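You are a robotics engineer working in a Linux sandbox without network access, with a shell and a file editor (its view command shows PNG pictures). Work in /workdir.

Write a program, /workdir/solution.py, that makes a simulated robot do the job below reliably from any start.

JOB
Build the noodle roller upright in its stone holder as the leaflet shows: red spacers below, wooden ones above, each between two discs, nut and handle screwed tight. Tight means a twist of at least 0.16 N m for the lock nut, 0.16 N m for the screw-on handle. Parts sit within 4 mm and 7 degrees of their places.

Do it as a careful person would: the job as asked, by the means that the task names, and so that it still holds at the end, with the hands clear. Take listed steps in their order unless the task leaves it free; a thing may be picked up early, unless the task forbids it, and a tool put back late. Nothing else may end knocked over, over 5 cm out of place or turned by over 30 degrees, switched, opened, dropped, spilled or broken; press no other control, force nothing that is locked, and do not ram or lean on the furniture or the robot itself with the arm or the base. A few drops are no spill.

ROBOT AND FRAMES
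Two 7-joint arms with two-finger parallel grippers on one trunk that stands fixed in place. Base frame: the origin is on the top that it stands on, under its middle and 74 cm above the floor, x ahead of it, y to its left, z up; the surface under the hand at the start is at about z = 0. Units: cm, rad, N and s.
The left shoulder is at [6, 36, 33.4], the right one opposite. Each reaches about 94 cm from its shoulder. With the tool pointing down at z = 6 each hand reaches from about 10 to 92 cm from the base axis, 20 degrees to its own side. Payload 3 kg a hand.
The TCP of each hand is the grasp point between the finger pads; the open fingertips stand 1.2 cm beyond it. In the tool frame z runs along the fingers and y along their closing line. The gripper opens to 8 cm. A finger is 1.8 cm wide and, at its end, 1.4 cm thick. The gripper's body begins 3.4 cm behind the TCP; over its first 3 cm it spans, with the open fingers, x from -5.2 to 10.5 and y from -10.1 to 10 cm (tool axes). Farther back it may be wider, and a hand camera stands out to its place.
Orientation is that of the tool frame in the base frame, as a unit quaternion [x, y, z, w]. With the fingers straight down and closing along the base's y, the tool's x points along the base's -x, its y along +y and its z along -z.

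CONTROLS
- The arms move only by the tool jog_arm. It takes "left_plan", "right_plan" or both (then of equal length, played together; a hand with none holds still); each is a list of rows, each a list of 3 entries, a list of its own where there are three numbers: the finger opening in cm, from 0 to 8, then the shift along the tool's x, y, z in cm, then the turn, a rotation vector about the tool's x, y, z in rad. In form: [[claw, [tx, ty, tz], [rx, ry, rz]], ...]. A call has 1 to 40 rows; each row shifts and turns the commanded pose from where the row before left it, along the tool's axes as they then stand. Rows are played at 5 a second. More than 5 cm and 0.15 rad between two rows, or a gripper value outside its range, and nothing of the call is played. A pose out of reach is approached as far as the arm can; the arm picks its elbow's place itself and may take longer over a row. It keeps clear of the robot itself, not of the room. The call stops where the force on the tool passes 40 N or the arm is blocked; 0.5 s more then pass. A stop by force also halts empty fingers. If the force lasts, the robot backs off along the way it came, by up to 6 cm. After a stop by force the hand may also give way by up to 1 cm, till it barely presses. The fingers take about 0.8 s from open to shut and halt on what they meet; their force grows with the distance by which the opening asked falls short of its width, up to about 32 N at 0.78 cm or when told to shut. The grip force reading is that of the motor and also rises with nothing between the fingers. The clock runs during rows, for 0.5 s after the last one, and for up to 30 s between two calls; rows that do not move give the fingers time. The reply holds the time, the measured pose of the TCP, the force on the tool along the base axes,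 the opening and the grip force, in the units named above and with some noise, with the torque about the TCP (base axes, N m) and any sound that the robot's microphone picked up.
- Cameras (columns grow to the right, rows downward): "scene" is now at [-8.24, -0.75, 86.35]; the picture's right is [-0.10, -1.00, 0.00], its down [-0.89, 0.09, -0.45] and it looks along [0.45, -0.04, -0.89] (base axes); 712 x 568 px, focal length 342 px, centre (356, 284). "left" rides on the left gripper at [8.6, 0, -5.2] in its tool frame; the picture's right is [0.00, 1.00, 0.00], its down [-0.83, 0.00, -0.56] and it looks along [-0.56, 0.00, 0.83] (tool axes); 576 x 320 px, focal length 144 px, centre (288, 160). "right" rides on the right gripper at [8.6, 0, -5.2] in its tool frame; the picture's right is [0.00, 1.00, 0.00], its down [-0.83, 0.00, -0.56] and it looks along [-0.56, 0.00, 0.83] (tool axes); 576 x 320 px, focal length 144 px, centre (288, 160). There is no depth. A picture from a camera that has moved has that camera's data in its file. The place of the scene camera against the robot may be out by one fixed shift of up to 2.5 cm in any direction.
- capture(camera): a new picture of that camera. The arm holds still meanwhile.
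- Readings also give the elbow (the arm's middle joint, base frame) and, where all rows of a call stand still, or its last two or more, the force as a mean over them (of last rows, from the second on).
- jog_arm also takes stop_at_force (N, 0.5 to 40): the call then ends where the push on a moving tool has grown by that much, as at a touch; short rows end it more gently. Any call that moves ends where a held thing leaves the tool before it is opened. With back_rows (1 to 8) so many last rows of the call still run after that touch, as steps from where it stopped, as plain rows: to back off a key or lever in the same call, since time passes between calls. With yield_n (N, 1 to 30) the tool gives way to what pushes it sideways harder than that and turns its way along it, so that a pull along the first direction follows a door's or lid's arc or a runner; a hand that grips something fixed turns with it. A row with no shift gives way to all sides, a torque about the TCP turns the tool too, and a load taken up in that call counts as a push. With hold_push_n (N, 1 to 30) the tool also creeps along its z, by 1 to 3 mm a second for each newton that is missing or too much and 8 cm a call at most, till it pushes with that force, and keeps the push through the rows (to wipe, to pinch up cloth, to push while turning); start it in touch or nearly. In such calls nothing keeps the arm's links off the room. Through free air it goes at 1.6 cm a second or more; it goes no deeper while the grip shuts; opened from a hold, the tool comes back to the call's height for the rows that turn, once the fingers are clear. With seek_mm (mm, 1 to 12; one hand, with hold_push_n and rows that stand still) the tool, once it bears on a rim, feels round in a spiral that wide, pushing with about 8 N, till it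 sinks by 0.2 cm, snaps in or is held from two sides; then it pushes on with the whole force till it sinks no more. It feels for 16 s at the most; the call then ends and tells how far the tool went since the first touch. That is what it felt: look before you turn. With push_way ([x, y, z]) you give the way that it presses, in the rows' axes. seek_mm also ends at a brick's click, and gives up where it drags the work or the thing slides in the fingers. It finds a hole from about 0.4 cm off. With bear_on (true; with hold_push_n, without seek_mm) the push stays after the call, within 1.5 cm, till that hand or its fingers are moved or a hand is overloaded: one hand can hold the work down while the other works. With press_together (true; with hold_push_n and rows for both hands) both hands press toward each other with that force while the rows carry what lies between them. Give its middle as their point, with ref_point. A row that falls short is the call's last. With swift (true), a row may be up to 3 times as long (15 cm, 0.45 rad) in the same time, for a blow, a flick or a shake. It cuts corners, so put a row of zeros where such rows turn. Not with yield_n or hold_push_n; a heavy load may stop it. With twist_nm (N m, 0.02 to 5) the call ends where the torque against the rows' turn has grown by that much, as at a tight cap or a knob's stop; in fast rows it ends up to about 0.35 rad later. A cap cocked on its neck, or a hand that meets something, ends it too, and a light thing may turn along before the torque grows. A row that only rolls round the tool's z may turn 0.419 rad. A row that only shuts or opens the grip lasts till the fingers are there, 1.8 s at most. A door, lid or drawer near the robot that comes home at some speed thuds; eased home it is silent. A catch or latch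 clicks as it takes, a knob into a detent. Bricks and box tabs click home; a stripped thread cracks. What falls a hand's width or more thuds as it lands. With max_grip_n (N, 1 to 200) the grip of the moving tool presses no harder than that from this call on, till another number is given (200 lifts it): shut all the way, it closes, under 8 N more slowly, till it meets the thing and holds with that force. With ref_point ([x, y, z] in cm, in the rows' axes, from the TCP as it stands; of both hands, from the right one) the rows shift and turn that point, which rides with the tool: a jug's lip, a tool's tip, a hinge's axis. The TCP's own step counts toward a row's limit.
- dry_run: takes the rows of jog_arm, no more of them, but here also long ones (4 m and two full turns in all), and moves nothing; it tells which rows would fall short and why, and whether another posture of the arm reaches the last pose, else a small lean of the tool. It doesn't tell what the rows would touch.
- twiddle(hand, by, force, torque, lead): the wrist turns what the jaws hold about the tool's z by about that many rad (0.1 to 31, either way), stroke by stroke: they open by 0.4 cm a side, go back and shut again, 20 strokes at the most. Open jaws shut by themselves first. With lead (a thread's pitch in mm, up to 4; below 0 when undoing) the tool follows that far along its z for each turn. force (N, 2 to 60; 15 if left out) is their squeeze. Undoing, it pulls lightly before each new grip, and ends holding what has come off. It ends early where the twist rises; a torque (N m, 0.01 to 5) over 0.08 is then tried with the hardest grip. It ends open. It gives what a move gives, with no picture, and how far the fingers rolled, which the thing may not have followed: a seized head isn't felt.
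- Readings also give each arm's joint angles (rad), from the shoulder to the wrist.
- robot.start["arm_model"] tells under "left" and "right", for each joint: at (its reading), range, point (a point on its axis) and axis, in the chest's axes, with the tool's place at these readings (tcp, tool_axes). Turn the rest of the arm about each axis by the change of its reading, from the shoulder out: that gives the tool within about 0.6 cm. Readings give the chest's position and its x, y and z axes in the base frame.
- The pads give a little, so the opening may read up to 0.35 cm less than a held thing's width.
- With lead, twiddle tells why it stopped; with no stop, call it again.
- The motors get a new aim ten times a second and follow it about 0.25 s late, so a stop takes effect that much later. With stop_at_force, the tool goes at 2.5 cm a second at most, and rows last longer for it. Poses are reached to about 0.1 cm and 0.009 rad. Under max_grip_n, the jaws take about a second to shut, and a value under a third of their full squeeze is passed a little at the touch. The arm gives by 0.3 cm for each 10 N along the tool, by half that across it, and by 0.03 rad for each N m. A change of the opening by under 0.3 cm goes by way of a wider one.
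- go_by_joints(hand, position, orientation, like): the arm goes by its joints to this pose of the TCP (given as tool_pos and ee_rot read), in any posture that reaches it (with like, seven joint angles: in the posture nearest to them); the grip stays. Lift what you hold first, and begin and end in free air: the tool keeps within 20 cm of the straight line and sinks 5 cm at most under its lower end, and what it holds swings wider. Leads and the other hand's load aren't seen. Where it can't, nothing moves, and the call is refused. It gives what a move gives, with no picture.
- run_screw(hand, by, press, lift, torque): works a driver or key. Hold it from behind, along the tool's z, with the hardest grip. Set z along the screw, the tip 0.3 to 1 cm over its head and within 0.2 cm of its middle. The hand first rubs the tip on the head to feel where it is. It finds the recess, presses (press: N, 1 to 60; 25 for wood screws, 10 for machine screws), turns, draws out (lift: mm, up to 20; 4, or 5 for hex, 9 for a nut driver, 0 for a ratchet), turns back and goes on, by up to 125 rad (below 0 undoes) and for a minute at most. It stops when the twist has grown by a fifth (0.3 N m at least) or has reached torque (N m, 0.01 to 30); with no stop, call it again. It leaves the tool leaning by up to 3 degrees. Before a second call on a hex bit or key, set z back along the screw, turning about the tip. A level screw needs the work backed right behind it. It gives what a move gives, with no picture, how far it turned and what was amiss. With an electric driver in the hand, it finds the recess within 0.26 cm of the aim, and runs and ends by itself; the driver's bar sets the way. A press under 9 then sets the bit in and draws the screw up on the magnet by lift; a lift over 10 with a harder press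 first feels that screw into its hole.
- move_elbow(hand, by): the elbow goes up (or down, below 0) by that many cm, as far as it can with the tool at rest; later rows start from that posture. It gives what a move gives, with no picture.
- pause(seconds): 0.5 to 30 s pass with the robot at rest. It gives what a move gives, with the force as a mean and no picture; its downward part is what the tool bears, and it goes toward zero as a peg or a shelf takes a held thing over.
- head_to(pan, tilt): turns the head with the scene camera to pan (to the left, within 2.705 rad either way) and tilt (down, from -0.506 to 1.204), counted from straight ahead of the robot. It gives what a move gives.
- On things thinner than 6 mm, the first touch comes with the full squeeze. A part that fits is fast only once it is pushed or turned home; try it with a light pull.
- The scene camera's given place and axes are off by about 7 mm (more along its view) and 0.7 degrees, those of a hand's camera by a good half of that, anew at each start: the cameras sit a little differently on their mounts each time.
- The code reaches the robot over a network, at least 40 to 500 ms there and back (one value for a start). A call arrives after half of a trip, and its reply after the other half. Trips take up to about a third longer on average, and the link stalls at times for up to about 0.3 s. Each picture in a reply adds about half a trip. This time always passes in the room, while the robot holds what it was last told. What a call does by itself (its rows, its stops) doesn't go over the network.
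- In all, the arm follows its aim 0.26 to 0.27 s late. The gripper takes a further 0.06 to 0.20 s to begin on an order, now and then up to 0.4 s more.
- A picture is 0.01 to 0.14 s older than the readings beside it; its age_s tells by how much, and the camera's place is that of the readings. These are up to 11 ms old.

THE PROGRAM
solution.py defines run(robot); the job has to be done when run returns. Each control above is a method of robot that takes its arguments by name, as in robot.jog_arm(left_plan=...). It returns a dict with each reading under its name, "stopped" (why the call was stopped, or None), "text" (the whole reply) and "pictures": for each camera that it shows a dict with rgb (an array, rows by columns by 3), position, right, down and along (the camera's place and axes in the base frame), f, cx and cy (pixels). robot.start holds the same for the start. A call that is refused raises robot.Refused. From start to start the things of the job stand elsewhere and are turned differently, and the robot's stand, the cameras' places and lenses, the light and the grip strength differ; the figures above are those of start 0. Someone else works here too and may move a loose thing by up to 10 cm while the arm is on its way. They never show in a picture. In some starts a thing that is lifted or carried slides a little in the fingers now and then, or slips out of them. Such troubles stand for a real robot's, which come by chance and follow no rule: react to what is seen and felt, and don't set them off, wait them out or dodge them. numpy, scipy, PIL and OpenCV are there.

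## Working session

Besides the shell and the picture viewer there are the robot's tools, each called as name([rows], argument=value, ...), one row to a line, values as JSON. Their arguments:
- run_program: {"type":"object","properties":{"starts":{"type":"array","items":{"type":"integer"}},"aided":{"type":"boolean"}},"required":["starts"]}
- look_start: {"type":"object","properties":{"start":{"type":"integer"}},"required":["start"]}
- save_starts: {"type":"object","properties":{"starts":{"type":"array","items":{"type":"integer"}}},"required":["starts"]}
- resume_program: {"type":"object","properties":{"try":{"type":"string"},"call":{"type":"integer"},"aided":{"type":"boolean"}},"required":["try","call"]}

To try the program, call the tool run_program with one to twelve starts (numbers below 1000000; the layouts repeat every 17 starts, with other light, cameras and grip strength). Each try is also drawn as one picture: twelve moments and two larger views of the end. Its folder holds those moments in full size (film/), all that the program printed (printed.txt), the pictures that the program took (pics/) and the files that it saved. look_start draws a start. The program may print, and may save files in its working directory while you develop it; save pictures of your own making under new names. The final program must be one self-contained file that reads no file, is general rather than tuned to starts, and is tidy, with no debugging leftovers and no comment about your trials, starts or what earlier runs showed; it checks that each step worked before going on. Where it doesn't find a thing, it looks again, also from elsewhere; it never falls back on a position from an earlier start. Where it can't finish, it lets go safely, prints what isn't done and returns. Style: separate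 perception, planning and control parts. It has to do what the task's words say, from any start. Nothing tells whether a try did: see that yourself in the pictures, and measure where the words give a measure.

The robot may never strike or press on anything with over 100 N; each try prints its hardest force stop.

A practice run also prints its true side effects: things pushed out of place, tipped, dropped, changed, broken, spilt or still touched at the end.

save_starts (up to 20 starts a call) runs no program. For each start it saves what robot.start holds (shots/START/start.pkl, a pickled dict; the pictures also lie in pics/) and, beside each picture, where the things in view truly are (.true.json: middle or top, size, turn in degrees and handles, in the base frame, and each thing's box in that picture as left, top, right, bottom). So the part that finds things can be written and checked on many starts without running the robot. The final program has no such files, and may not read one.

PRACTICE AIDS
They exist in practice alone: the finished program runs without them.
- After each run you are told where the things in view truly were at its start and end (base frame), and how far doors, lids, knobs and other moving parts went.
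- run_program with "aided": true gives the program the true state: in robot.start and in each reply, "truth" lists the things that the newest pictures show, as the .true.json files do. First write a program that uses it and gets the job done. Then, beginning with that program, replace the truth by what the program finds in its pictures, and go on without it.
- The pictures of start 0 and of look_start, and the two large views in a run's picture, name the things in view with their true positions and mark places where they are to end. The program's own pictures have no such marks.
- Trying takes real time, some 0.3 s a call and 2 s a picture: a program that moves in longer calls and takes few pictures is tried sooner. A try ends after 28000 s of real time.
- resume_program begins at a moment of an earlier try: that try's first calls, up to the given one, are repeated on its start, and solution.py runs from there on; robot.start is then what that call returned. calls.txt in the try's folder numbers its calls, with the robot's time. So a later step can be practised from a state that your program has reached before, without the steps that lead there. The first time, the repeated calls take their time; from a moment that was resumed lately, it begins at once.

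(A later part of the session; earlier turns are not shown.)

run_program(starts=[1,2,3,6,7,8,9,10,13,14,21,22], aided=true)

```text
start 1: the program ran to its end; ended at 1455 s after 804 calls; force stops 0; side effects: none; picture: runs/024_start1/film.png
truly, at the start (base frame, cm): roller spindle middle [22.9, 20.6, 1.0], turned 173.0 degrees; fluted disc middle [23.6, -19.6, 2.2], turned -85.0 degrees; short spacer middle [20.8, 3.1, 0.6], turned -64.0 degrees; fluted disc middle [24.3, -27.8, 2.2], turned -85.0 degrees; short spacer middle [31.6, 20.9, 0.6], turned -83.0 degrees; fluted disc middle [25.0, -36.0, 2.2], turned -85.0 degrees; short spacer middle [34.7, 15.2, 0.6], turned -95.0 degrees; fluted disc middle [25.7, -44.1, 2.2], turned -85.0 degrees; long spacer middle [29.2, 16.1, 1.3], turned 167.0 degrees; fluted disc middle [31.9, -23.0, 2.2], turned -85.0 degrees; long spacer middle [38.0, 9.8, 1.3], turned -108.0 degrees; fluted disc middle [32.6, -31.2, 2.2], turned -85.0 degrees; long spacer middle [37.6, 22.1, 1.3], turned -77.0 degrees; fluted disc middle [33.3, -39.4, 2.2], turned -85.0 degrees; lock nut middle [37.0, 28.4, 0.6], turned -62.0 degrees; screw-on handle middle [48.0, 31.1, 4.0], turned -92.0 degrees
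truly, at the end (base frame, cm): roller spindle middle [36.4, -3.5, 14.2], turned -114.0 degrees; fluted disc middle [36.5, -3.5, 14.8], turned 129.0 degrees; fluted disc middle [36.5, -3.5, 24.2], turned 101.0 degrees; fluted disc middle [36.4, -3.5, 21.1], turned -85.0 degrees; fluted disc middle [36.4, -3.4, 18.0], turned -102.0 degrees; long spacer middle [36.4, -3.5, 22.7], turned 22.0 degrees; fluted disc middle [36.5, -3.5, 13.0], turned 77.0 degrees; long spacer middle [36.5, -3.5, 16.4], turned -146.0 degrees; fluted disc middle [36.4, -3.5, 9.3], turned 20.0 degrees; long spacer middle [36.4, -3.4, 19.5], turned -42.0 degrees; fluted disc middle [36.5, -3.5, 11.1], turned 80.0 degrees; lock nut middle [36.4, -3.5, 25.3], turned 115.0 degrees; screw-on handle middle [36.4, -3.5, 29.9], turned 177.0 degrees; peg board middle [28.6, -31.5, 1.2], turned -85.0 degrees; leaflet middle [59.6, 4.4, 13.3], turned -81.0 degrees
[219 443.1] Setback in part 4 of the stack (red spacer): the red spacer has slipped from the fingers
[561 1029.9] Setback in screwing the lock nut tight: the lock nut has slipped from the fingers
[804 1455.4] The roller stands in its holder, with the nut and the handle tight.

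start 2: the program ran to its end; ended at 2075 s after 1067 calls; force stops 1, the hardest at 40 N; side effects: none; picture: runs/024_start2/film.png
truly, at the start (base frame, cm): roller spindle middle [14.7, 0.4, 1.0], turned 154.0 degrees; fluted disc middle [29.5, -29.3, 2.2], turned -98.0 degrees; short spacer middle [36.6, -7.3, 0.6], turned -112.0 degrees; fluted disc middle [28.4, -37.4, 2.2], turned -98.0 degrees; short spacer middle [29.5, 3.3, 0.6], turned -99.0 degrees; fluted disc middle [27.3, -45.5, 2.2], turned -98.0 degrees; short spacer middle [34.6, 1.4, 0.6], turned -88.0 degrees; fluted disc middle [26.2, -53.7, 2.2], turned -98.0 degrees; long spacer middle [22.9, -9.8, 1.3], turned -75.0 degrees; fluted disc middle [36.9, -34.4, 2.2], turned -98.0 degrees; long spacer middle [45.9, -4.7, 1.3], turned 142.0 degrees; fluted disc middle [35.8, -42.6, 2.2], turned -98.0 degrees; long spacer middle [45.6, 4.5, 1.3], turned -59.0 degrees; fluted disc middle [34.7, -50.7, 2.2], turned -98.0 degrees; lock nut middle [23.3, 14.2, 0.6], turned -97.0 degrees; screw-on handle middle [51.5, 15.8, 4.0], turned 49.0 degrees
truly, at the end (base frame, cm): roller spindle middle [36.6, -18.5, 14.2], turned -105.0 degrees; fluted disc middle [36.6, -18.5, 18.0], turned -34.0 degrees; fluted disc middle [36.6, -18.5, 24.2], turned -69.0 degrees; fluted disc middle [36.5, -18.5, 21.1], turned -107.0 degrees; fluted disc middle [36.5, -18.5, 9.3], turned 149.0 degrees; long spacer middle [36.5, -18.4, 19.5], turned -89.0 degrees; fluted disc middle [36.6, -18.5, 14.8], turned 128.0 degrees; long spacer middle [36.6, -18.5, 22.7], turned 51.0 degrees; fluted disc middle [36.6, -18.5, 13.0], turned 75.0 degrees; long spacer middle [36.5, -18.4, 16.4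], turned -15.0 degrees; fluted disc middle [36.5, -18.5, 11.1], turned -57.0 degrees; lock nut middle [36.6, -18.5, 25.3], turned -54.0 degrees; screw-on handle middle [36.6, -18.5, 29.9], turned 142.0 degrees; peg board middle [31.9, -42.0, 1.2], turned -98.0 degrees; leaflet middle [63.4, -26.1, 13.3], turned -88.0 degrees; stone holder middle [36.5, -18.5, 2.5], turned -90.0 degrees
[170 375.7] Setback in part 2 of the stack (red spacer): the red spacer has slipped from the fingers
[476 966.5] Setback in part 11 of the stack (disc): the disc has slipped from the fingers
[518 1048.0] Setback in part 11 of the stack (disc): the disc has slipped from the fingers
[606 1214.2] Setback in part 12 of the stack (wooden spacer): the wooden spacer has slipped from the fingers
[647 1294.6] Setback in part 12 of the stack (wooden spacer): the wooden spacer or a part beside it is no longer where it was
[772 1519.7] Setback in screwing the lock nut tight: test flip
[1067 2075.1] The roller stands in its holder, with the nut and the handle tight.

start 3: the program ran to its end; ended at 2046 s after 1060 calls; force stops 1, the hardest at 40 N; side effects: none; picture: runs/024_start3/film.png
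truly, at the start (base frame, cm): roller spindle middle [18.1, 7.0, 1.0], turned -160.0 degrees; fluted disc middle [25.3, -21.0, 2.2], turned -88.0 degrees; short spacer middle [36.7, 0.4, 0.6], turned -87.0 degrees; fluted disc middle [25.5, -29.2, 2.2], turned -88.0 degrees; short spacer middle [34.5, 18.0, 0.6], turned -70.0 degrees; fluted disc middle [25.7, -37.4, 2.2], turned -88.0 degrees; short spacer middle [32.0, 4.0, 0.6], turned -91.0 degrees; fluted disc middle [26.0, -45.6, 2.2], turned -88.0 degrees; long spacer middle [29.8, 9.5, 1.3], turned -102.0 degrees; fluted disc middle [33.4, -24.9, 2.2], turned -88.0 degrees; long spacer middle [39.6, 6.4, 1.3], turned -83.0 degrees; fluted disc middle [33.6, -33.1, 2.2], turned -88.0 degrees; long spacer middle [40.3, 20.2, 1.3], turned -98.0 degrees; fluted disc middle [33.8, -41.3, 2.2], turned -88.0 degrees; lock nut middle [26.3, 22.4, 0.6], turned -119.0 degrees; screw-on handle middle [45.0, 20.7, 4.0], turned 170.0 degrees
truly, at the end (base frame, cm): roller spindle middle [36.6, -8.5, 14.2], turned -26.0 degrees; fluted disc middle [36.6, -8.6, 24.2], turned -149.0 degrees; fluted disc middle [36.6, -8.5, 21.1], turned 4.0 degrees; fluted disc middle [36.5, -8.5, 14.8], turned -131.0 degrees; fluted disc middle [36.6, -8.5, 18.0], turned 85.0 degrees; long spacer middle [36.6, -8.6, 19.5], turned -146.0 degrees; fluted disc middle [36.5, -8.5, 13.0], turned 85.0 degrees; long spacer middle [36.6, -8.5, 16.4], turned 169.0 degrees; fluted disc middle [36.6, -8.5, 9.3], turned 90.0 degrees; long spacer middle [36.6, -8.5, 22.7], turned 162.0 degrees; fluted disc middle [36.6, -8.5, 11.1], turned 109.0 degrees; lock nut middle [36.6, -8.5, 25.3], turned 5.0 degrees; screw-on handle middle [36.6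, -8.5, 29.9], turned 40.0 degrees; peg board middle [29.6, -33.1, 1.2], turned -88.0 degrees; leaflet middle [59.6, -16.5, 13.3], turned -88.0 degrees
[223 452.8] Setback in part 5 of the stack (disc): the disc has slid in the fingers
[318 630.6] Setback in part 6 of the stack (red spacer): the red spacer has slipped from the fingers
[397 790.3] Setback in part 7 of the stack (disc): the disc has slipped from the fingers
[497 990.9] Setback in part 9 of the stack (disc): the disc has slipped from the fingers
[850 1648.5] Setback in screwing the handle tight: the handle has slipped from the fingers
[1060 2045.5] The roller stands in its holder, with the nut and the handle tight.

start 6: the program ran to its end; ended at 1877 s after 1021 calls; force stops 0; side effects: none; picture: runs/024_start6/film.png
truly, at the start (base frame, cm): roller spindle middle [24.0, 19.5, 1.0], turned 171.0 degrees; fluted disc middle [29.3, -23.3, 2.2], turned -73.0 degrees; short spacer middle [26.7, 2.4, 0.6], turned -116.0 degrees; fluted disc middle [31.8, -31.1, 2.2], turned -73.0 degrees; short spacer middle [33.8, 18.7, 0.6], turned -97.0 degrees; fluted disc middle [34.2, -39.0, 2.2], turned -73.0 degrees; short spacer middle [40.1, 5.8, 0.6], turned -117.0 degrees; fluted disc middle [36.6, -46.8, 2.2], turned -73.0 degrees; long spacer middle [33.8, 12.3, 1.3], turned -67.0 degrees; fluted disc middle [38.2, -24.8, 2.2], turned -73.0 degrees; long spacer middle [47.3, 2.0, 1.3], turned -76.0 degrees; fluted disc middle [40.6, -32.7, 2.2], turned -73.0 degrees; long spacer middle [46.1, 13.9, 1.3], turned 48.0 degrees; fluted disc middle [43.1, -40.5, 2.2], turned -73.0 degrees; lock nut middle [40.9, 26.1, 0.6], turned -65.0 degrees; screw-on handle middle [43.3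, 20.2, 4.0], turned -120.0 degrees
truly, at the end (base frame, cm): roller spindle middle [36.5, -8.5, 14.2], turned -90.0 degrees; fluted disc middle [36.5, -8.5, 24.2], turned 153.0 degrees; fluted disc middle [36.5, -8.5, 18.0], turned 110.0 degrees; fluted disc middle [36.5, -8.6, 21.1], turned 143.0 degrees; fluted disc middle [36.5, -8.6, 14.8], turned -27.0 degrees; long spacer middle [36.5, -8.6, 22.7], turned -77.0 degrees; fluted disc middle [36.5, -8.5, 13.0], turned -50.0 degrees; long spacer middle [36.5, -8.5, 16.4], turned -137.0 degrees; fluted disc middle [36.5, -8.6, 9.3], turned -75.0 degrees; long spacer middle [36.4, -8.6, 19.5], turned 3.0 degrees; fluted disc middle [36.5, -8.6, 11.1], turned -63.0 degrees; lock nut middle [36.5, -8.5, 25.3], turned -80.0 degrees; screw-on handle middle [36.5, -8.5, 29.9], turned 174.0 degrees; peg board middle [36.8, -33.9, 1.2], turned -73.0 degrees; leaflet middle [64.1, -17.5, 13.3], turned -91.0 degrees
[83 176.2] Setback in part 1 of the stack (disc): the disc has slipped from the fingers
[332 642.4] Setback in part 8 of the stack (wooden spacer): the fingers do not hold the wooden spacer by its width
[769 1425.5] Setback in screwing the lock nut tight: the lock nut does not come tight
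[862 1590.4] Setback in screwing the handle tight: the handle has slipped from the fingers
[1021 1876.8] The roller stands in its holder, with the nut and the handle tight.

start 7: the program ran to its end; ended at 1927 s after 1015 calls; force stops 0; side effects: none; picture: runs/024_start7/film.png
truly, at the start (base frame, cm): roller spindle middle [12.4, 4.1, 1.0], turned 161.0 degrees; fluted disc middle [28.5, -32.3, 2.2], turned -111.0 degrees; short spacer middle [38.4, -9.1, 0.6], turned -81.0 degrees; fluted disc middle [25.5, -39.9, 2.2], turned -111.0 degrees; short spacer middle [38.6, 10.8, 0.6], turned -86.0 degrees; fluted disc middle [22.6, -47.6, 2.2], turned -111.0 degrees; short spacer middle [30.7, 5.5, 0.6], turned 76.0 degrees; long spacer middle [23.9, -0.6, 1.3], turned -107.0 degrees; fluted disc middle [34.5, -38.9, 2.2], turned -111.0 degrees; long spacer middle [42.0, -4.3, 1.3], turned -81.0 degrees; fluted disc middle [31.6, -46.6, 2.2], turned -111.0 degrees; long spacer middle [35.9, 1.2, 1.3], turned -91.0 degrees; fluted disc middle [28.6, -54.3, 2.2], turned -111.0 degrees; lock nut middle [30.0, 17.5, 0.6], turned -93.0 degrees; screw-on handle middle [42.7, 16.0, 4.0], turned -59.0 degrees; stone holder middle [36.5, -18.5, 2.5], turned -90.0 degrees
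truly, at the end (base frame, cm): roller spindle middle [36.6, -18.5, 14.2], turned -115.0 degrees; fluted disc middle [36.6, -18.5, 21.1], turned -131.0 degrees; fluted disc middle [36.6, -18.4, 24.2], turned -92.0 degrees; fluted disc middle [36.6, -18.5, 18.0], turned -120.0 degrees; fluted disc middle [36.6, -18.5, 14.8], turned -116.0 degrees; long spacer middle [36.6, -18.5, 16.4], turned -66.0 degrees; fluted disc middle [36.5, -18.5, 13.0], turned 21.0 degrees; long spacer middle [36.6, -18.5, 22.7], turned -105.0 degrees; fluted disc middle [36.5, -18.5, 9.3], turned 102.0 degrees; long spacer middle [36.6, -18.4, 19.5], turned 38.0 degrees; fluted disc middle [36.5, -18.5, 11.1], turned 115.0 degrees; lock nut middle [36.6, -18.5, 25.3], turned -103.0 degrees; screw-on handle middle [36.6, -18.5, 29.9], turned 81.0 degrees; peg board middle [27.8, -45.2, 1.2], turned -111.0 degrees; stone holder middle [36.5, -18.5, 2.5], turned -90.0 degrees; leaflet middle [58.4, -15.9, 13.3], turned -81.0 degrees
[280 548.9] Setback in part 5 of the stack (disc): the disc has slipped from the fingers
[407 796.9] Setback in part 8 of the stack (wooden spacer): the wooden spacer or a part beside it is no longer where it was
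[462 898.9] Setback in part 8 of the stack (wooden spacer): the wooden spacer has slipped from the fingers
[686 1319.1] Setback in part 13 of the stack (disc): the disc has slipped from the fingers
[867 1643.3] Setback in screwing the handle tight: the handle has slipped from the fingers
[1015 1926.6] The roller stands in its holder, with the nut and the handle tight.

start 8: the program ran to its end; ended at 1547 s after 689 calls; force stops 0; side effects: none; picture: runs/024_start8/film.png
truly, at the start (base frame, cm): roller spindle middle [26.3, 22.4, 1.0], turned 167.0 degrees; fluted disc middle [28.4, -24.6, 2.2], turned -79.0 degrees; short spacer middle [39.7, 2.7, 0.6], turned -77.0 degrees; fluted disc middle [29.9, -32.7, 2.2], turned -79.0 degrees; short spacer middle [33.1, 10.5, 0.6], turned 43.0 degrees; fluted disc middle [31.4, -40.8, 2.2], turned -79.0 degrees; short spacer middle [47.2, 1.0, 0.6], turned -77.0 degrees; fluted disc middle [33.0, -48.8, 2.2], turned -79.0 degrees; long spacer middle [27.3, -1.3, 1.3], turned -111.0 degrees; fluted disc middle [37.0, -27.2, 2.2], turned -79.0 degrees; long spacer middle [45.8, 7.0, 1.3], turned -119.0 degrees; fluted disc middle [38.6, -35.3, 2.2], turned -79.0 degrees; long spacer middle [46.2, 13.9, 1.3], turned 160.0 degrees; fluted disc middle [40.1, -43.3, 2.2], turned -79.0 degrees; lock nut middle [21.4, 24.4, 0.6], turned -91.0 degrees; screw-on handle middle [41.8, 28.6, 4.0], turned -85.0 degrees
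truly, at the end (base frame, cm): roller spindle middle [36.5, -8.5, 14.2], turned -93.0 degrees; fluted disc middle [36.5, -8.5, 24.2], turned 173.0 degrees; fluted disc middle [36.5, -8.5, 14.8], turned 59.0 degrees; fluted disc middle [36.5, -8.5, 11.1], turned 134.0 degrees; fluted disc middle [36.5, -8.5, 21.1], turned -137.0 degrees; long spacer middle [36.5, -8.5, 19.5], turned 134.0 degrees; fluted disc middle [36.5, -8.4, 18.0], turned -78.0 degrees; long spacer middle [36.6, -8.5, 22.7], turned -127.0 degrees; fluted disc middle [36.5, -8.5, 13.0], turned -37.0 degrees; long spacer middle [36.5, -8.5, 16.4], turned 133.0 degrees; fluted disc middle [36.5, -8.5, 9.3], turned -39.0 degrees; lock nut middle [18.8, 31.8, 0.6], turned -100.0 degrees; screw-on handle middle [41.8, 28.6, 4.0], turned -85.0 degrees; peg board middle [34.6, -36.0, 1.2], turned -79.0 degrees
[44 124.1] Setback in standing the spindle in the holder: the spindle has slipped from the fingers
[382 880.2] Setback in part 10 of the stack (wooden spacer): the wooden spacer has slipped from the fingers
[523 1168.1] Setback in screwing the lock nut tight: no lock nut is within reach
[557 1243.1] Setback in screwing the lock nut tight: no lock nut is within reach
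[589 1319.3] Setback in screwing the lock nut tight: no lock nut is within reach
[624 1394.9] Setback in screwing the lock nut tight: no lock nut is within reach
[656 1468.0] Setback in screwing the lock nut tight: no lock nut is within reach
[687 1543.6] Setback in screwing the lock nut tight: no lock nut is within reach
[689 1546.8] Not done: screwing the lock nut tight; screwing the handle tight; the last check

start 9: the program ran to its end; ended at 1729 s after 937 calls; force stops 0; side effects: none; picture: runs/024_start9/film.png
truly, at the start (base frame, cm): roller spindle middle [16.9, 19.9, 1.0], turned 158.0 degrees; fluted disc middle [32.5, -23.7, 2.2], turned -98.0 degrees; short spacer middle [27.3, 0.4, 0.6], turned -92.0 degrees; fluted disc middle [31.3, -31.8, 2.2], turned -98.0 degrees; short spacer middle [41.3, 6.1, 0.6], turned -99.0 degrees; fluted disc middle [30.1, -39.9, 2.2], turned -98.0 degrees; short spacer middle [32.2, 10.8, 0.6], turned -85.0 degrees; fluted disc middle [28.9, -48.0, 2.2], turned -98.0 degrees; long spacer middle [21.2, 1.0, 1.3], turned -88.0 degrees; fluted disc middle [39.8, -28.9, 2.2], turned -98.0 degrees; long spacer middle [32.9, 5.1, 1.3], turned 171.0 degrees; fluted disc middle [38.6, -37.1, 2.2], turned -98.0 degrees; long spacer middle [40.6, 12.7, 1.3], turned -110.0 degrees; fluted disc middle [37.4, -45.2, 2.2], turned -98.0 degrees; lock nut middle [29.3, 28.8, 0.6], turned -90.0 degrees; screw-on handle middle [36.5, 27.2, 4.0], turned -100.0 degrees
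truly, at the end (base frame, cm): roller spindle middle [31.5, -8.5, 14.2], turned -105.0 degrees; fluted disc middle [31.4, -8.5, 18.0], turned 5.0 degrees; fluted disc middle [31.4, -8.6, 14.8], turned 58.0 degrees; fluted disc middle [31.4, -8.6, 21.1], turned 104.0 degrees; fluted disc middle [31.5, -8.6, 24.2], turned -39.0 degrees; long spacer middle [31.5, -8.6, 22.7], turned -79.0 degrees; fluted disc middle [31.4, -8.6, 9.3], turned -120.0 degrees; long spacer middle [31.5, -8.5, 19.5], turned -20.0 degrees; fluted disc middle [31.4, -8.6, 13.0], turned -62.0 degrees; long spacer middle [31.4, -8.5, 16.4], turned -35.0 degrees; fluted disc middle [31.4, -8.6, 11.1], turned -60.0 degrees; lock nut middle [31.5, -8.5, 25.3], turned 118.0 degrees; screw-on handle middle [31.5, -8.5, 29.9], turned -161.0 degrees; peg board middle [34.6, -36.5, 1.2], turned -99.0 degrees
[147 295.1] Setback in part 3 of the stack (disc): the disc has slipped from the fingers
[338 659.4] Setback in part 8 of the stack (wooden spacer): the wooden spacer has slipped from the fingers
[434 838.0] Setback in part 10 of the stack (wooden spacer): the wooden spacer has slipped from the fingers
[506 977.0] Setback in part 11 of the stack (disc): the disc has slipped from the fingers
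[643 1214.6] Setback in part 13 of the stack (disc): the disc has slipped from the fingers
[937 1728.9] The roller stands in its holder, with the nut and the handle tight.

start 10: the program ran to its end; ended at 1770 s after 978 calls; force stops 1, the hardest at 40 N; side effects: none; picture: runs/024_start10/film.png
truly, at the start (base frame, cm): roller spindle middle [14.7, 8.7, 1.0], turned 161.0 degrees; fluted disc middle [31.7, -23.7, 2.2], turned -90.0 degrees; short spacer middle [27.3, 0.9, 0.6], turned 136.0 degrees; fluted disc middle [31.7, -31.9, 2.2], turned -90.0 degrees; short spacer middle [29.1, 16.9, 0.6], turned -62.0 degrees; fluted disc middle [31.8, -40.1, 2.2], turned -90.0 degrees; short spacer middle [40.5, 10.8, 0.6], turned -74.0 degrees; fluted disc middle [31.8, -48.3, 2.2], turned -90.0 degrees; long spacer middle [26.6, 11.0, 1.3], turned -72.0 degrees; fluted disc middle [39.7, -27.7, 2.2], turned -90.0 degrees; long spacer middle [40.6, 3.9, 1.3], turned -110.0 degrees; fluted disc middle [39.8, -35.9, 2.2], turned -90.0 degrees; long spacer middle [46.8, 7.1, 1.3], turned -71.0 degrees; fluted disc middle [39.8, -44.1, 2.2], turned -90.0 degrees; lock nut middle [27.9, 22.4, 0.6], turned -99.0 degrees; screw-on handle middle [46.1, 16.0, 4.0], turned -105.0 degrees
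truly, at the end (base frame, cm): roller spindle middle [36.6, -8.5, 14.2], turned -104.0 degrees; fluted disc middle [36.6, -8.5, 21.1], turned 104.0 degrees; fluted disc middle [36.6, -8.5, 18.0], turned 92.0 degrees; fluted disc middle [36.6, -8.5, 24.2], turned -164.0 degrees; fluted disc middle [36.6, -8.6, 14.8], turned 105.0 degrees; long spacer middle [36.6, -8.5, 19.5], turned 123.0 degrees; fluted disc middle [36.6, -8.5, 11.1], turned -61.0 degrees; long spacer middle [36.6, -8.5, 16.4], turned -118.0 degrees; fluted disc middle [36.6, -8.5, 13.0], turned -42.0 degrees; long spacer middle [36.6, -8.5, 22.7], turned -59.0 degrees; fluted disc middle [36.6, -8.6, 9.3], turned -48.0 degrees; lock nut middle [36.6, -8.5, 25.3], turned 141.0 degrees; screw-on handle middle [36.6, -8.5, 29.9], turned -165.0 degrees; peg board middle [35.8, -35.9, 1.2], turned -90.0 degrees; leaflet middle [57.9, -18.8, 13.3], turned -86.0 degrees
[108 219.4] Setback in part 2 of the stack (red spacer): the red spacer or a part beside it is no longer where it was
[261 509.1] Setback in part 6 of the stack (red spacer): the red spacer has slipped from the fingers
[392 745.7] Setback in part 9 of the stack (disc): the disc has slipped from the fingers
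[493 929.6] Setback in part 11 of the stack (disc): the fingers do not hold the disc by its width
[608 1130.4] Setback in part 13 of the stack (disc): no disc is within reach
[644 1195.3] Setback in part 13 of the stack (disc): the fingers did not get round the disc
[685 1271.9] Setback in part 13 of the stack (disc): the fingers did not get round the disc
[978 1770.3] The roller stands in its holder, with the nut and the handle tight.

start 13: the program ran to its end; ended at 1730 s after 912 calls; force stops 0; side effects: none; picture: runs/024_start13/film.png
truly, at the start (base frame, cm): roller spindle middle [16.2, 6.6, 1.0], turned -170.0 degrees; fluted disc middle [30.6, -35.2, 2.2], turned -82.0 degrees; short spacer middle [21.1, -15.7, 0.6], turned -136.0 degrees; fluted disc middle [31.7, -43.3, 2.2], turned -82.0 degrees; short spacer middle [33.4, -4.5, 0.6], turned 54.0 degrees; fluted disc middle [32.9, -51.5, 2.2], turned -82.0 degrees; short spacer middle [45.4, 1.1, 0.6], turned -66.0 degrees; fluted disc middle [34.0, -59.6, 2.2], turned -82.0 degrees; long spacer middle [27.1, -11.5, 1.3], turned -113.0 degrees; fluted disc middle [39.1, -38.1, 2.2], turned -82.0 degrees; long spacer middle [43.0, -6.7, 1.3], turned -105.0 degrees; fluted disc middle [40.2, -46.3, 2.2], turned -82.0 degrees; long spacer middle [52.5, 3.3, 1.3], turned -97.0 degrees; fluted disc middle [41.4, -54.4, 2.2], turned -82.0 degrees; lock nut middle [27.3, 12.5, 0.6], turned -114.0 degrees; screw-on handle middle [44.8, 7.2, 4.0], turned -94.0 degrees
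truly, at the end (base frame, cm): roller spindle middle [36.6, -18.5, 14.2], turned -137.0 degrees; fluted disc middle [36.6, -18.5, 18.0], turned 91.0 degrees; fluted disc middle [36.6, -18.5, 24.2], turned -53.0 degrees; fluted disc middle [36.6, -18.5, 21.1], turned 115.0 degrees; fluted disc middle [36.5, -18.5, 11.1], turned -93.0 degrees; long spacer middle [36.6, -18.5, 22.7], turned -128.0 degrees; fluted disc middle [36.6, -18.5, 14.8], turned -67.0 degrees; long spacer middle [36.6, -18.5, 19.5], turned 177.0 degrees; fluted disc middle [36.6, -18.5, 13.0], turned -84.0 degrees; long spacer middle [36.6, -18.5, 16.4], turned -79.0 degrees; fluted disc middle [36.6, -18.5, 9.3], turned -86.0 degrees; lock nut middle [36.6, -18.5, 25.3], turned -86.0 degrees; screw-on handle middle [36.6, -18.5, 29.9], turned -61.0 degrees; peg board middle [36.3, -46.8, 1.2], turned -82.0 degrees; leaflet middle [60.0, -31.0, 13.3], turned -97.0 degrees; stone holder middle [36.5, -18.5, 2.5], turned -90.0 degrees
[211 439.1] Setback in part 4 of the stack (red spacer): the fingers do not hold the red spacer by its width
[340 685.6] Setback in part 7 of the stack (disc): the disc has slipped from the fingers
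[412 823.1] Setback in part 8 of the stack (wooden spacer): the wooden spacer has slipped from the fingers
[681 1285.8] Setback in screwing the lock nut tight: the lock nut has slipped from the fingers
[912 1729.7] The roller stands in its holder, with the nut and the handle tight.

start 14: the program ran to its end; ended at 1511 s after 807 calls; force stops 0; side effects: none; picture: runs/024_start14/film.png
truly, at the start (base frame, cm): roller spindle middle [16.0, 6.9, 1.0], turned -178.0 degrees; fluted disc middle [26.2, -22.2, 2.2], turned -104.0 degrees; short spacer middle [31.8, 5.7, 0.6], turned -71.0 degrees; fluted disc middle [24.2, -30.2, 2.2], turned -104.0 degrees; short spacer middle [28.7, 18.7, 0.6], turned -87.0 degrees; fluted disc middle [22.2, -38.1, 2.2], turned -104.0 degrees; short spacer middle [36.9, 6.5, 0.6], turned -81.0 degrees; long spacer middle [31.7, 11.9, 1.3], turned -60.0 degrees; fluted disc middle [33.0, -28.2, 2.2], turned -104.0 degrees; long spacer middle [42.7, 6.3, 1.3], turned -104.0 degrees; fluted disc middle [31.0, -36.1, 2.2], turned -104.0 degrees; long spacer middle [42.0, 16.5, 1.3], turned 124.0 degrees; fluted disc middle [29.0, -44.1, 2.2], turned -104.0 degrees; lock nut middle [26.1, 12.4, 0.6], turned -67.0 degrees; screw-on handle middle [39.3, 26.6, 4.0], turned -66.0 degrees; leaflet middle [61.1, -0.2, 13.3], turned -92.0 degrees
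truly, at the end (base frame, cm): roller spindle middle [36.5, -8.5, 14.2], turned -97.0 degrees; fluted disc middle [36.5, -8.5, 14.8], turned -83.0 degrees; fluted disc middle [36.4, -8.4, 18.0], turned 24.0 degrees; fluted disc middle [36.5, -8.4, 24.2], turned 52.0 degrees; fluted disc middle [36.4, -8.5, 21.1], turned -114.0 degrees; long spacer middle [36.4, -8.4, 22.7], turned -176.0 degrees; fluted disc middle [36.4, -8.5, 13.0], turned 48.0 degrees; long spacer middle [36.4, -8.4, 19.5], turned -21.0 degrees; fluted disc middle [36.5, -8.5, 9.3], turned 96.0 degrees; long spacer middle [36.5, -8.5, 16.4], turned 98.0 degrees; fluted disc middle [36.5, -8.5, 11.1], turned 130.0 degrees; lock nut middle [36.4, -8.5, 25.3], turned -120.0 degrees; screw-on handle middle [36.4, -8.5, 29.9], turned -75.0 degrees; peg board middle [27.1, -35.1, 1.2], turned -104.0 degrees
[467 904.2] Setback in part 12 of the stack (wooden spacer): the wooden spacer has slipped from the fingers
[566 1072.9] Setback in screwing the lock nut tight: the lock nut has slipped from the fingers
[807 1511.3] The roller stands in its holder, with the nut and the handle tight.

start 21: the program ran to its end; ended at 1896 s after 1039 calls; force stops 2, the hardest at 40 N; side effects: none; picture: runs/024_start21/film.png
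truly, at the start (base frame, cm): roller spindle middle [14.6, 6.0, 1.0], turned -167.0 degrees; fluted disc middle [25.5, -26.1, 2.2], turned -69.0 degrees; short spacer middle [31.3, 3.5, 0.6], turned -91.0 degrees; fluted disc middle [28.6, -33.7, 2.2], turned -69.0 degrees; short spacer middle [30.6, 14.6, 0.6], turned -114.0 degrees; fluted disc middle [31.6, -41.4, 2.2], turned -69.0 degrees; short spacer middle [44.6, 13.0, 0.6], turned -145.0 degrees; fluted disc middle [34.6, -49.0, 2.2], turned -69.0 degrees; long spacer middle [26.5, 1.3, 1.3], turned -94.0 degrees; fluted disc middle [34.5, -27.0, 2.2], turned -69.0 degrees; long spacer middle [39.8, 4.3, 1.3], turned -9.0 degrees; fluted disc middle [37.5, -34.6, 2.2], turned -69.0 degrees; long spacer middle [38.1, 17.2, 1.3], turned -67.0 degrees; fluted disc middle [40.5, -42.3, 2.2], turned -69.0 degrees; lock nut middle [35.9, 24.3, 0.6], turned -113.0 degrees; screw-on handle middle [46.1, 23.9, 4.0], turned -120.0 degrees
truly, at the end (base frame, cm): roller spindle middle [36.5, -8.5, 14.2], turned -114.0 degrees; fluted disc middle [36.5, -8.5, 24.2], turned -165.0 degrees; fluted disc middle [36.5, -8.6, 21.1], turned 117.0 degrees; fluted disc middle [36.5, -8.6, 9.3], turned 155.0 degrees; fluted disc middle [36.5, -8.5, 11.1], turned 158.0 degrees; long spacer middle [36.4, -8.5, 16.4], turned -96.0 degrees; fluted disc middle [36.5, -8.5, 14.8], turned -157.0 degrees; long spacer middle [36.5, -8.5, 22.7], turned -58.0 degrees; fluted disc middle [36.4, -8.5, 13.0], turned 122.0 degrees; long spacer middle [36.4, -8.4, 19.5], turned -52.0 degrees; fluted disc middle [36.4, -8.5, 18.0], turned -10.0 degrees; lock nut middle [36.5, -8.5, 25.3], turned -158.0 degrees; screw-on handle middle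 [36.5, -8.5, 29.9], turned -156.0 degrees; peg board middle [33.7, -35.6, 1.2], turned -68.0 degrees
[313 613.4] Setback in part 7 of the stack (disc): the disc or a part beside it is no longer where it was
[350 683.5] Setback in part 7 of the stack (disc): the fingers do not hold the disc by its width
[431 830.5] Setback in part 8 of the stack (wooden spacer): the fingers do not hold the wooden spacer by its width
[497 954.4] Setback in part 9 of the stack (disc): the fingers did not get round the disc
[552 1056.2] Setback in part 9 of the stack (disc): the fingers do not hold the disc by its width
[615 1169.8] Setback in part 9 of the stack (disc): the fingers do not hold the disc by its width
[1039 1895.9] The roller stands in its holder, with the nut and the handle tight.

start 22: the program ran to its end; ended at 1348 s after 716 calls; force stops 0; side effects: none; picture: runs/024_start22/film.png
truly, at the start (base frame, cm): roller spindle middle [17.1, 11.2, 1.0], turned 138.0 degrees; fluted disc middle [20.0, -21.4, 2.2], turned -91.0 degrees; short spacer middle [27.5, -4.8, 0.6], turned -123.0 degrees; fluted disc middle [19.9, -29.6, 2.2], turned -91.0 degrees; short spacer middle [35.9, 6.1, 0.6], turned 61.0 degrees; fluted disc middle [19.7, -37.8, 2.2], turned -91.0 degrees; short spacer middle [36.5, 13.5, 0.6], turned -85.0 degrees; long spacer middle [31.8, 14.4, 1.3], turned 177.0 degrees; fluted disc middle [27.9, -25.6, 2.2], turned -91.0 degrees; long spacer middle [43.0, 4.3, 1.3], turned -89.0 degrees; fluted disc middle [27.8, -33.8, 2.2], turned -91.0 degrees; long spacer middle [46.4, 12.8, 1.3], turned -101.0 degrees; fluted disc middle [27.6, -42.0, 2.2], turned -91.0 degrees; lock nut middle [26.7, 27.2, 0.6], turned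 -119.0 degrees; screw-on handle middle [39.8, 27.8, 4.0], turned -89.0 degrees; leaflet middle [56.5, -13.5, 13.3], turned -92.0 degrees
truly, at the end (base frame, cm): roller spindle middle [36.5, -8.5, 14.2], turned -126.0 degrees; fluted disc middle [36.5, -8.6, 14.8], turned -46.0 degrees; fluted disc middle [36.5, -8.5, 21.1], turned -140.0 degrees; fluted disc middle [36.5, -8.6, 24.2], turned -96.0 degrees; fluted disc middle [36.5, -8.6, 18.0], turned -111.0 degrees; long spacer middle [36.5, -8.6, 22.7], turned 141.0 degrees; fluted disc middle [36.5, -8.5, 9.3], turned 130.0 degrees; long spacer middle [36.5, -8.5, 16.4], turned 90.0 degrees; fluted disc middle [36.5, -8.6, 11.1], turned 80.0 degrees; long spacer middle [36.5, -8.5, 19.5], turned 100.0 degrees; fluted disc middle [36.5, -8.6, 13.0], turned 97.0 degrees; lock nut middle [36.5, -8.5, 25.3], turned -3.0 degrees; screw-on handle middle [36.5, -8.5, 29.9], turned -165.0 degrees; peg board middle [23.8, -33.8, 1.2], turned -91.0 degrees; leaflet middle [56.5, -13.5, 13.3], turned -92.0 degrees
[716 1348.4] The roller stands in its holder, with the nut and the handle tight.
```

```bash
cd /workdir; for s in 2 3 10 21; do echo == $s; grep -n -i "force passed\|stopped.*force\|40 N" runs/024_start$s/log.txt | cut -c1-420 | head -5; done; grep -h "REAL" runs/024_start*/log.txt | cut -c1-60; cat tmp/cl.py
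```

```text
== 2
90:[39 113.9]   l jog 17 {'stop_at_force': 6.0} [15.49, 3.95, 1.46] F [0.5, 0.0, 0.3] T [0.02, 0.04, -0.03] w 3.56 q [ 0.26  0.57  0.64  2.58 -2.54  0.1  -1.62] g 0.1 ["stopped in row 17 (left hand): the force on the tool changed by as much as was asked; the commanded pose now lies on the row's line, as far along as the tool got"]
93:[42 120.3]   l jog 3 {'stop_at_force': 4.0} [15.5, 9.91, 1.46] F [0.2, -0.2, 0.7] T [0.0, 0.01, -0.01] w 0.97 q [-0.07  0.59  0.77  2.74 -2.58  0.19 -1.78] g 43.9 ["stopped in row 2 (left hand): the force on the tool changed by as much as was asked; the commanded pose now lies on the row's line, as far along as the tool got"]
210:[105 258.3]   l jog 14 {'stop_at_force': 6.0} [36.61, -17.74, 14.15] F [1.3, -0.4, -0.3] T [-0.09, -0.13, -0.02] w 0.96 q [-0.33  1.4   1.12  2.14  1.8   0.75 -0.27] g 44.2 ["stopped in row 13 (left hand): the force on the tool changed by as much as was asked; the commanded pose now lies on the row's line, as far along as the tool got"]
263:[147 338.1]   r jog 29 {'stop_at_force': 12.0} [36.45, -18.04, 18.78] F [-0.1, 0.3, -1.1] T [0.01, 0.02, -0.02] w 0.94 q [ 1.48  0.32 -0.48  2.39 -0.74  1.6  -0.43] g 20.7 ["stopped in row 12 (right hand): the force on the tool changed by as much as was asked; the commanded pose now lies on the row's line, as far along as the tool got"]
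265:[149 340.5]   r jog 20 {'stop_at_force': 12.0} [36.45, -18.09, 18.71] F [0.2, 0.2, -1.2] T [-0.03, 0.06, 0.02] w 0.94 q [ 1.47  0.31 -0.47  2.39 -0.74  1.59 -0.43] g 20.6 ["stopped in row 3 (right hand): the force on the tool changed by as much as was asked; the commanded pose now lies on the row's line, as far along as the tool got"]
== 3
115:[58 138.7]   l jog 14 {'stop_at_force': 6.0} [35.93, -8.2, 15.09] F [0.3, -0.1, 0.2] T [0.03, -0.03, -0.02] w 0.96 q [-0.11  0.96  1.25  2.55 -2.52  1.75 -0.78] g 23.4 ["stopped in row 13 (left hand): the force on the tool changed by as much as was asked; the commanded pose now lies on the row's line, as far along as the tool got"]
318:[220 450.5]   r jog 7 {'stop_at_force': 4.0} [36.25, -8.33, 28.32] F [-0.8, 0.2, -1.2] T [0.04, 0.02, -0.02] w 5.13 q [ 1.54 -0.49 -0.78  2.56 -0.41  0.99 -1.56] g 23.0 ["stopped in row 4 (right hand): the force on the tool changed by as much as was asked; the commanded pose now lies on the row's line, as far along as the tool got"]
337:[234 473.5]   r jog 18 {'stop_at_force': 4.0} [33.77, -33.09, 3.16] F [0.1, -0.6, 0.9] T [0.03, 0.0, 0.0] w 5.12 q [-0.31  0.42  0.64  2.65  2.11 -0.28 -1.32] g 23.3 ["stopped in row 17 (right hand): the force on the tool changed by as much as was asked; the commanded pose now lies on the row's line, as far along as the tool got"]
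445:[308 614.9]   l jog 17 {'stop_at_force': 6.0} [36.67, 0.39, 1.44] F [0.1, 0.4, 0.8] T [-0.01, 0.02, 0.02] w 4.77 q [-0.13  0.74  0.67  2.42 -1.1   0.13 -0.34] g 0.0 ["stopped in row 17 (left hand): the force on the tool changed by as much as was asked; the commanded pose now lies on the row's line, as far along as the tool got"]
774:[538 1074.9]   r jog 17 {'stop_at_force': 6.0} [44.95, -46.17, 1.23] F [0.6, -0.3, -0.1] T [0.03, 0.01, -0.01] w 6.85 q [ 1.93 -0.59 -2.42  2.54 -1.24  0.4  -2.51] g 0.1 ["stopped in row 17 (right hand): the force on the tool changed by as much as was asked; the commanded pose now lies on the row's line, as far along as the tool got"]
== 10
121:[64 139.1]   l jog 14 {'stop_at_force': 6.0} [36.75, -7.76, 14.14] F [0.0, -1.5, 0.0] T [-0.07, 0.04, -0.01] w 0.95 q [-0.63  1.35  1.11  2.37  1.63  0.72 -0.19] g 36.5 ["stopped in row 13 (left hand): the force on the tool changed by as much as was asked; the commanded pose now lies on the row's line, as far along as the tool got"]
714:[492 928.6]   r jog 17 {'stop_at_force': 6.0} [31.26, -37.15, 2.23] F [-0.4, -0.9, 0.4] T [0.05, -0.04, 0.02] w 6.83 q [-0.11  0.38  0.25  2.65  2.52 -0.16  1.87] g 0.5 ["stopped in row 17 (right hand): the force on the tool changed by as much as was asked; the commanded pose now lies on the row's line, as far along as the tool got"]
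715:[493 929.6]   r jog 2  [31.24, -37.14, 2.24] F [-0.2, 0.3, -0.4] T [0.01, 0.0, -0.01] w 5.71 q [-0.11  0.38  0.25  2.65  2.52 -0.15  1.87] g 0.1 ['stopped in row 1 (right hand): the force on the tool passed its limit at 40 N (the readings are from after the stop); the commanded pose is now the measured one']
930:[644 1195.3]   r jog 17 {'stop_at_force': 6.0} [44.39, -49.08, 2.23] F [0.1, 0.5, 1.3] T [0.04, -0.02, -0.01] w 6.81 q [ 1.33 -1.16 -1.95  2.52 -1.62  1.02 -2.62] g 0.0 ["stopped in row 15 (right hand): the force on the tool changed by as much as was asked; the commanded pose now lies on the row's line, as far along as the tool got"]
990:[685 1271.9]   r jog 17 {'stop_at_force': 6.0} [44.4, -49.1, 2.22] F [0.2, 0.2, 0.8] T [0.05, -0.03, -0.01] w 6.81 q [ 1.58 -0.75 -2.16  2.52 -1.38  0.62 -2.67] g 0.1 ["stopped in row 15 (right hand): the force on the tool changed by as much as was asked; the commanded pose now lies on the row's line, as far along as the tool got"]
== 21
94:[42 105.0]   l jog 3 {'stop_at_force': 4.0} [21.41, 2.96, 1.45] F [-0.5, -0.6, 0.8] T [-0.01, 0.03, 0.03] w 0.92 q [-0.07  0.7   0.96  2.58 -1.17  0.67 -2.34] g 30.6 ["stopped in row 3 (left hand): the force on the tool changed by as much as was asked; the commanded pose now lies on the row's line, as far along as the tool got"]
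209:[103 233.3]   l jog 14 {'stop_at_force': 6.0} [36.68, -7.91, 14.15] F [0.1, -0.7, -0.6] T [-0.01, 0.01, 0.03] w 0.94 q [-0.27  0.81  0.85  2.32  1.6   1.06  0.17] g 30.1 ["stopped in row 12 (left hand): the force on the tool changed by as much as was asked; the commanded pose now lies on the row's line, as far along as the tool got"]
458:[299 592.0]   r jog 17 {'stop_at_force': 6.0} [40.56, -41.27, 2.24] F [1.0, -0.1, 1.0] T [-0.03, -0.02, 0.0] w 6.8 q [ 0.01  0.31 -0.04  2.8   0.5   0.03 -1.05] g 0.0 ["stopped in row 17 (right hand): the force on the tool changed by as much as was asked; the commanded pose now lies on the row's line, as far along as the tool got"]
537:[349 682.6]   r jog 17 {'stop_at_force': 6.0} [41.19, -43.26, 2.21] F [-0.4, -0.5, 0.5] T [0.0, 0.0, 0.0] w 6.8 q [ 1.51 -0.84 -2.05  2.65 -1.55  0.72 -1.53] g 0.0 ["stopped in row 17 (right hand): the force on the tool changed by as much as was asked; the commanded pose now lies on the row's line, as far along as the tool got"]
538:[350 683.5]   r jog 2  [41.15, -43.22, 2.21] F [0.0, 0.1, 0.0] T [0.02, 0.02, -0.01] w 6.09 q [ 1.51 -0.84 -2.05  2.65 -1.55  0.72 -1.53] g 0.1 ['stopped in row 1 (right hand): the force on the tool passed its limit at 40 N (the readings are from after the stop); the commanded pose is now the measured one']
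[804 1455.4] REAL 3277 cpu 151 {'jog_arm': array([ 383.  , 2
[978 1770.3] REAL 3831 cpu 204 {'jog_arm': array([ 414., 224
[912 1729.7] REAL 3675 cpu 188 {'jog_arm': array([ 467.  , 2
[807 1511.3] REAL 3481 cpu 156 {'jog_arm': array([ 389.  , 2
[1067 2075.1] REAL 4236 cpu 232 {'jog_arm': array([ 489.  , 
[1039 1895.9] REAL 4113 cpu 230 {'jog_arm': array([ 465.  , 
[716 1348.4] REAL 3775 cpu 90 {'jog_arm': array([ 407. , 275
[1060 2045.5] REAL 4487 cpu 182 {'jog_arm': array([ 488.  , 
[1021 1876.8] REAL 5160 cpu 149 {'jog_arm': array([ 579.  , 
[1015 1926.6] REAL 4108 cpu 225 {'jog_arm': array([ 444.  , 
[689 1546.8] REAL 2016 cpu 207 {'jog_arm': array([231.  , 70
[937 1728.9] REAL 3568 cpu 178 {'jog_arm': array([ 451.  , 2
import sys,re
run=sys.argv[1]; a=int(sys.argv[2]); b=int(sys.argv[3]); keep=sys.argv[4] if len(sys.argv)>4 else ''
for l in open(f'/workdir/runs/{run}/log.txt'):
    m=re.match(r'\[(\d+) ([\d.]+)\] (.*)',l)
    if not m or not a<=int(m[1])<=b: continue
    t=m[3]
    if t.startswith(('      ','LOOK')): continue
    t=re.sub(r"\{'stop_at_force': ([\d.]+)\}",r'sf',t); t=re.sub(r"\{'twist_nm': ([\d.]+)\}",r'tw',t)
    t=re.sub(r'\[["\']stopped in row (\d+) \(\w+ hand\): (the force on the tool changed|.{0,50}).*',lambda m:f'STOP{m[1]} '+('' if 'changed' in m[2] else m[2]),t)
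    t=t.replace(', ',' ').replace('  ',' ')
    if 'T' not in keep: t=re.sub(r' T \[[^\]]*\]','',t)
    if 'q' not in keep: t=re.sub(r' q \[[^\]]*\] g \S+','',t)
    print(m[1],t.strip()[:170])
```

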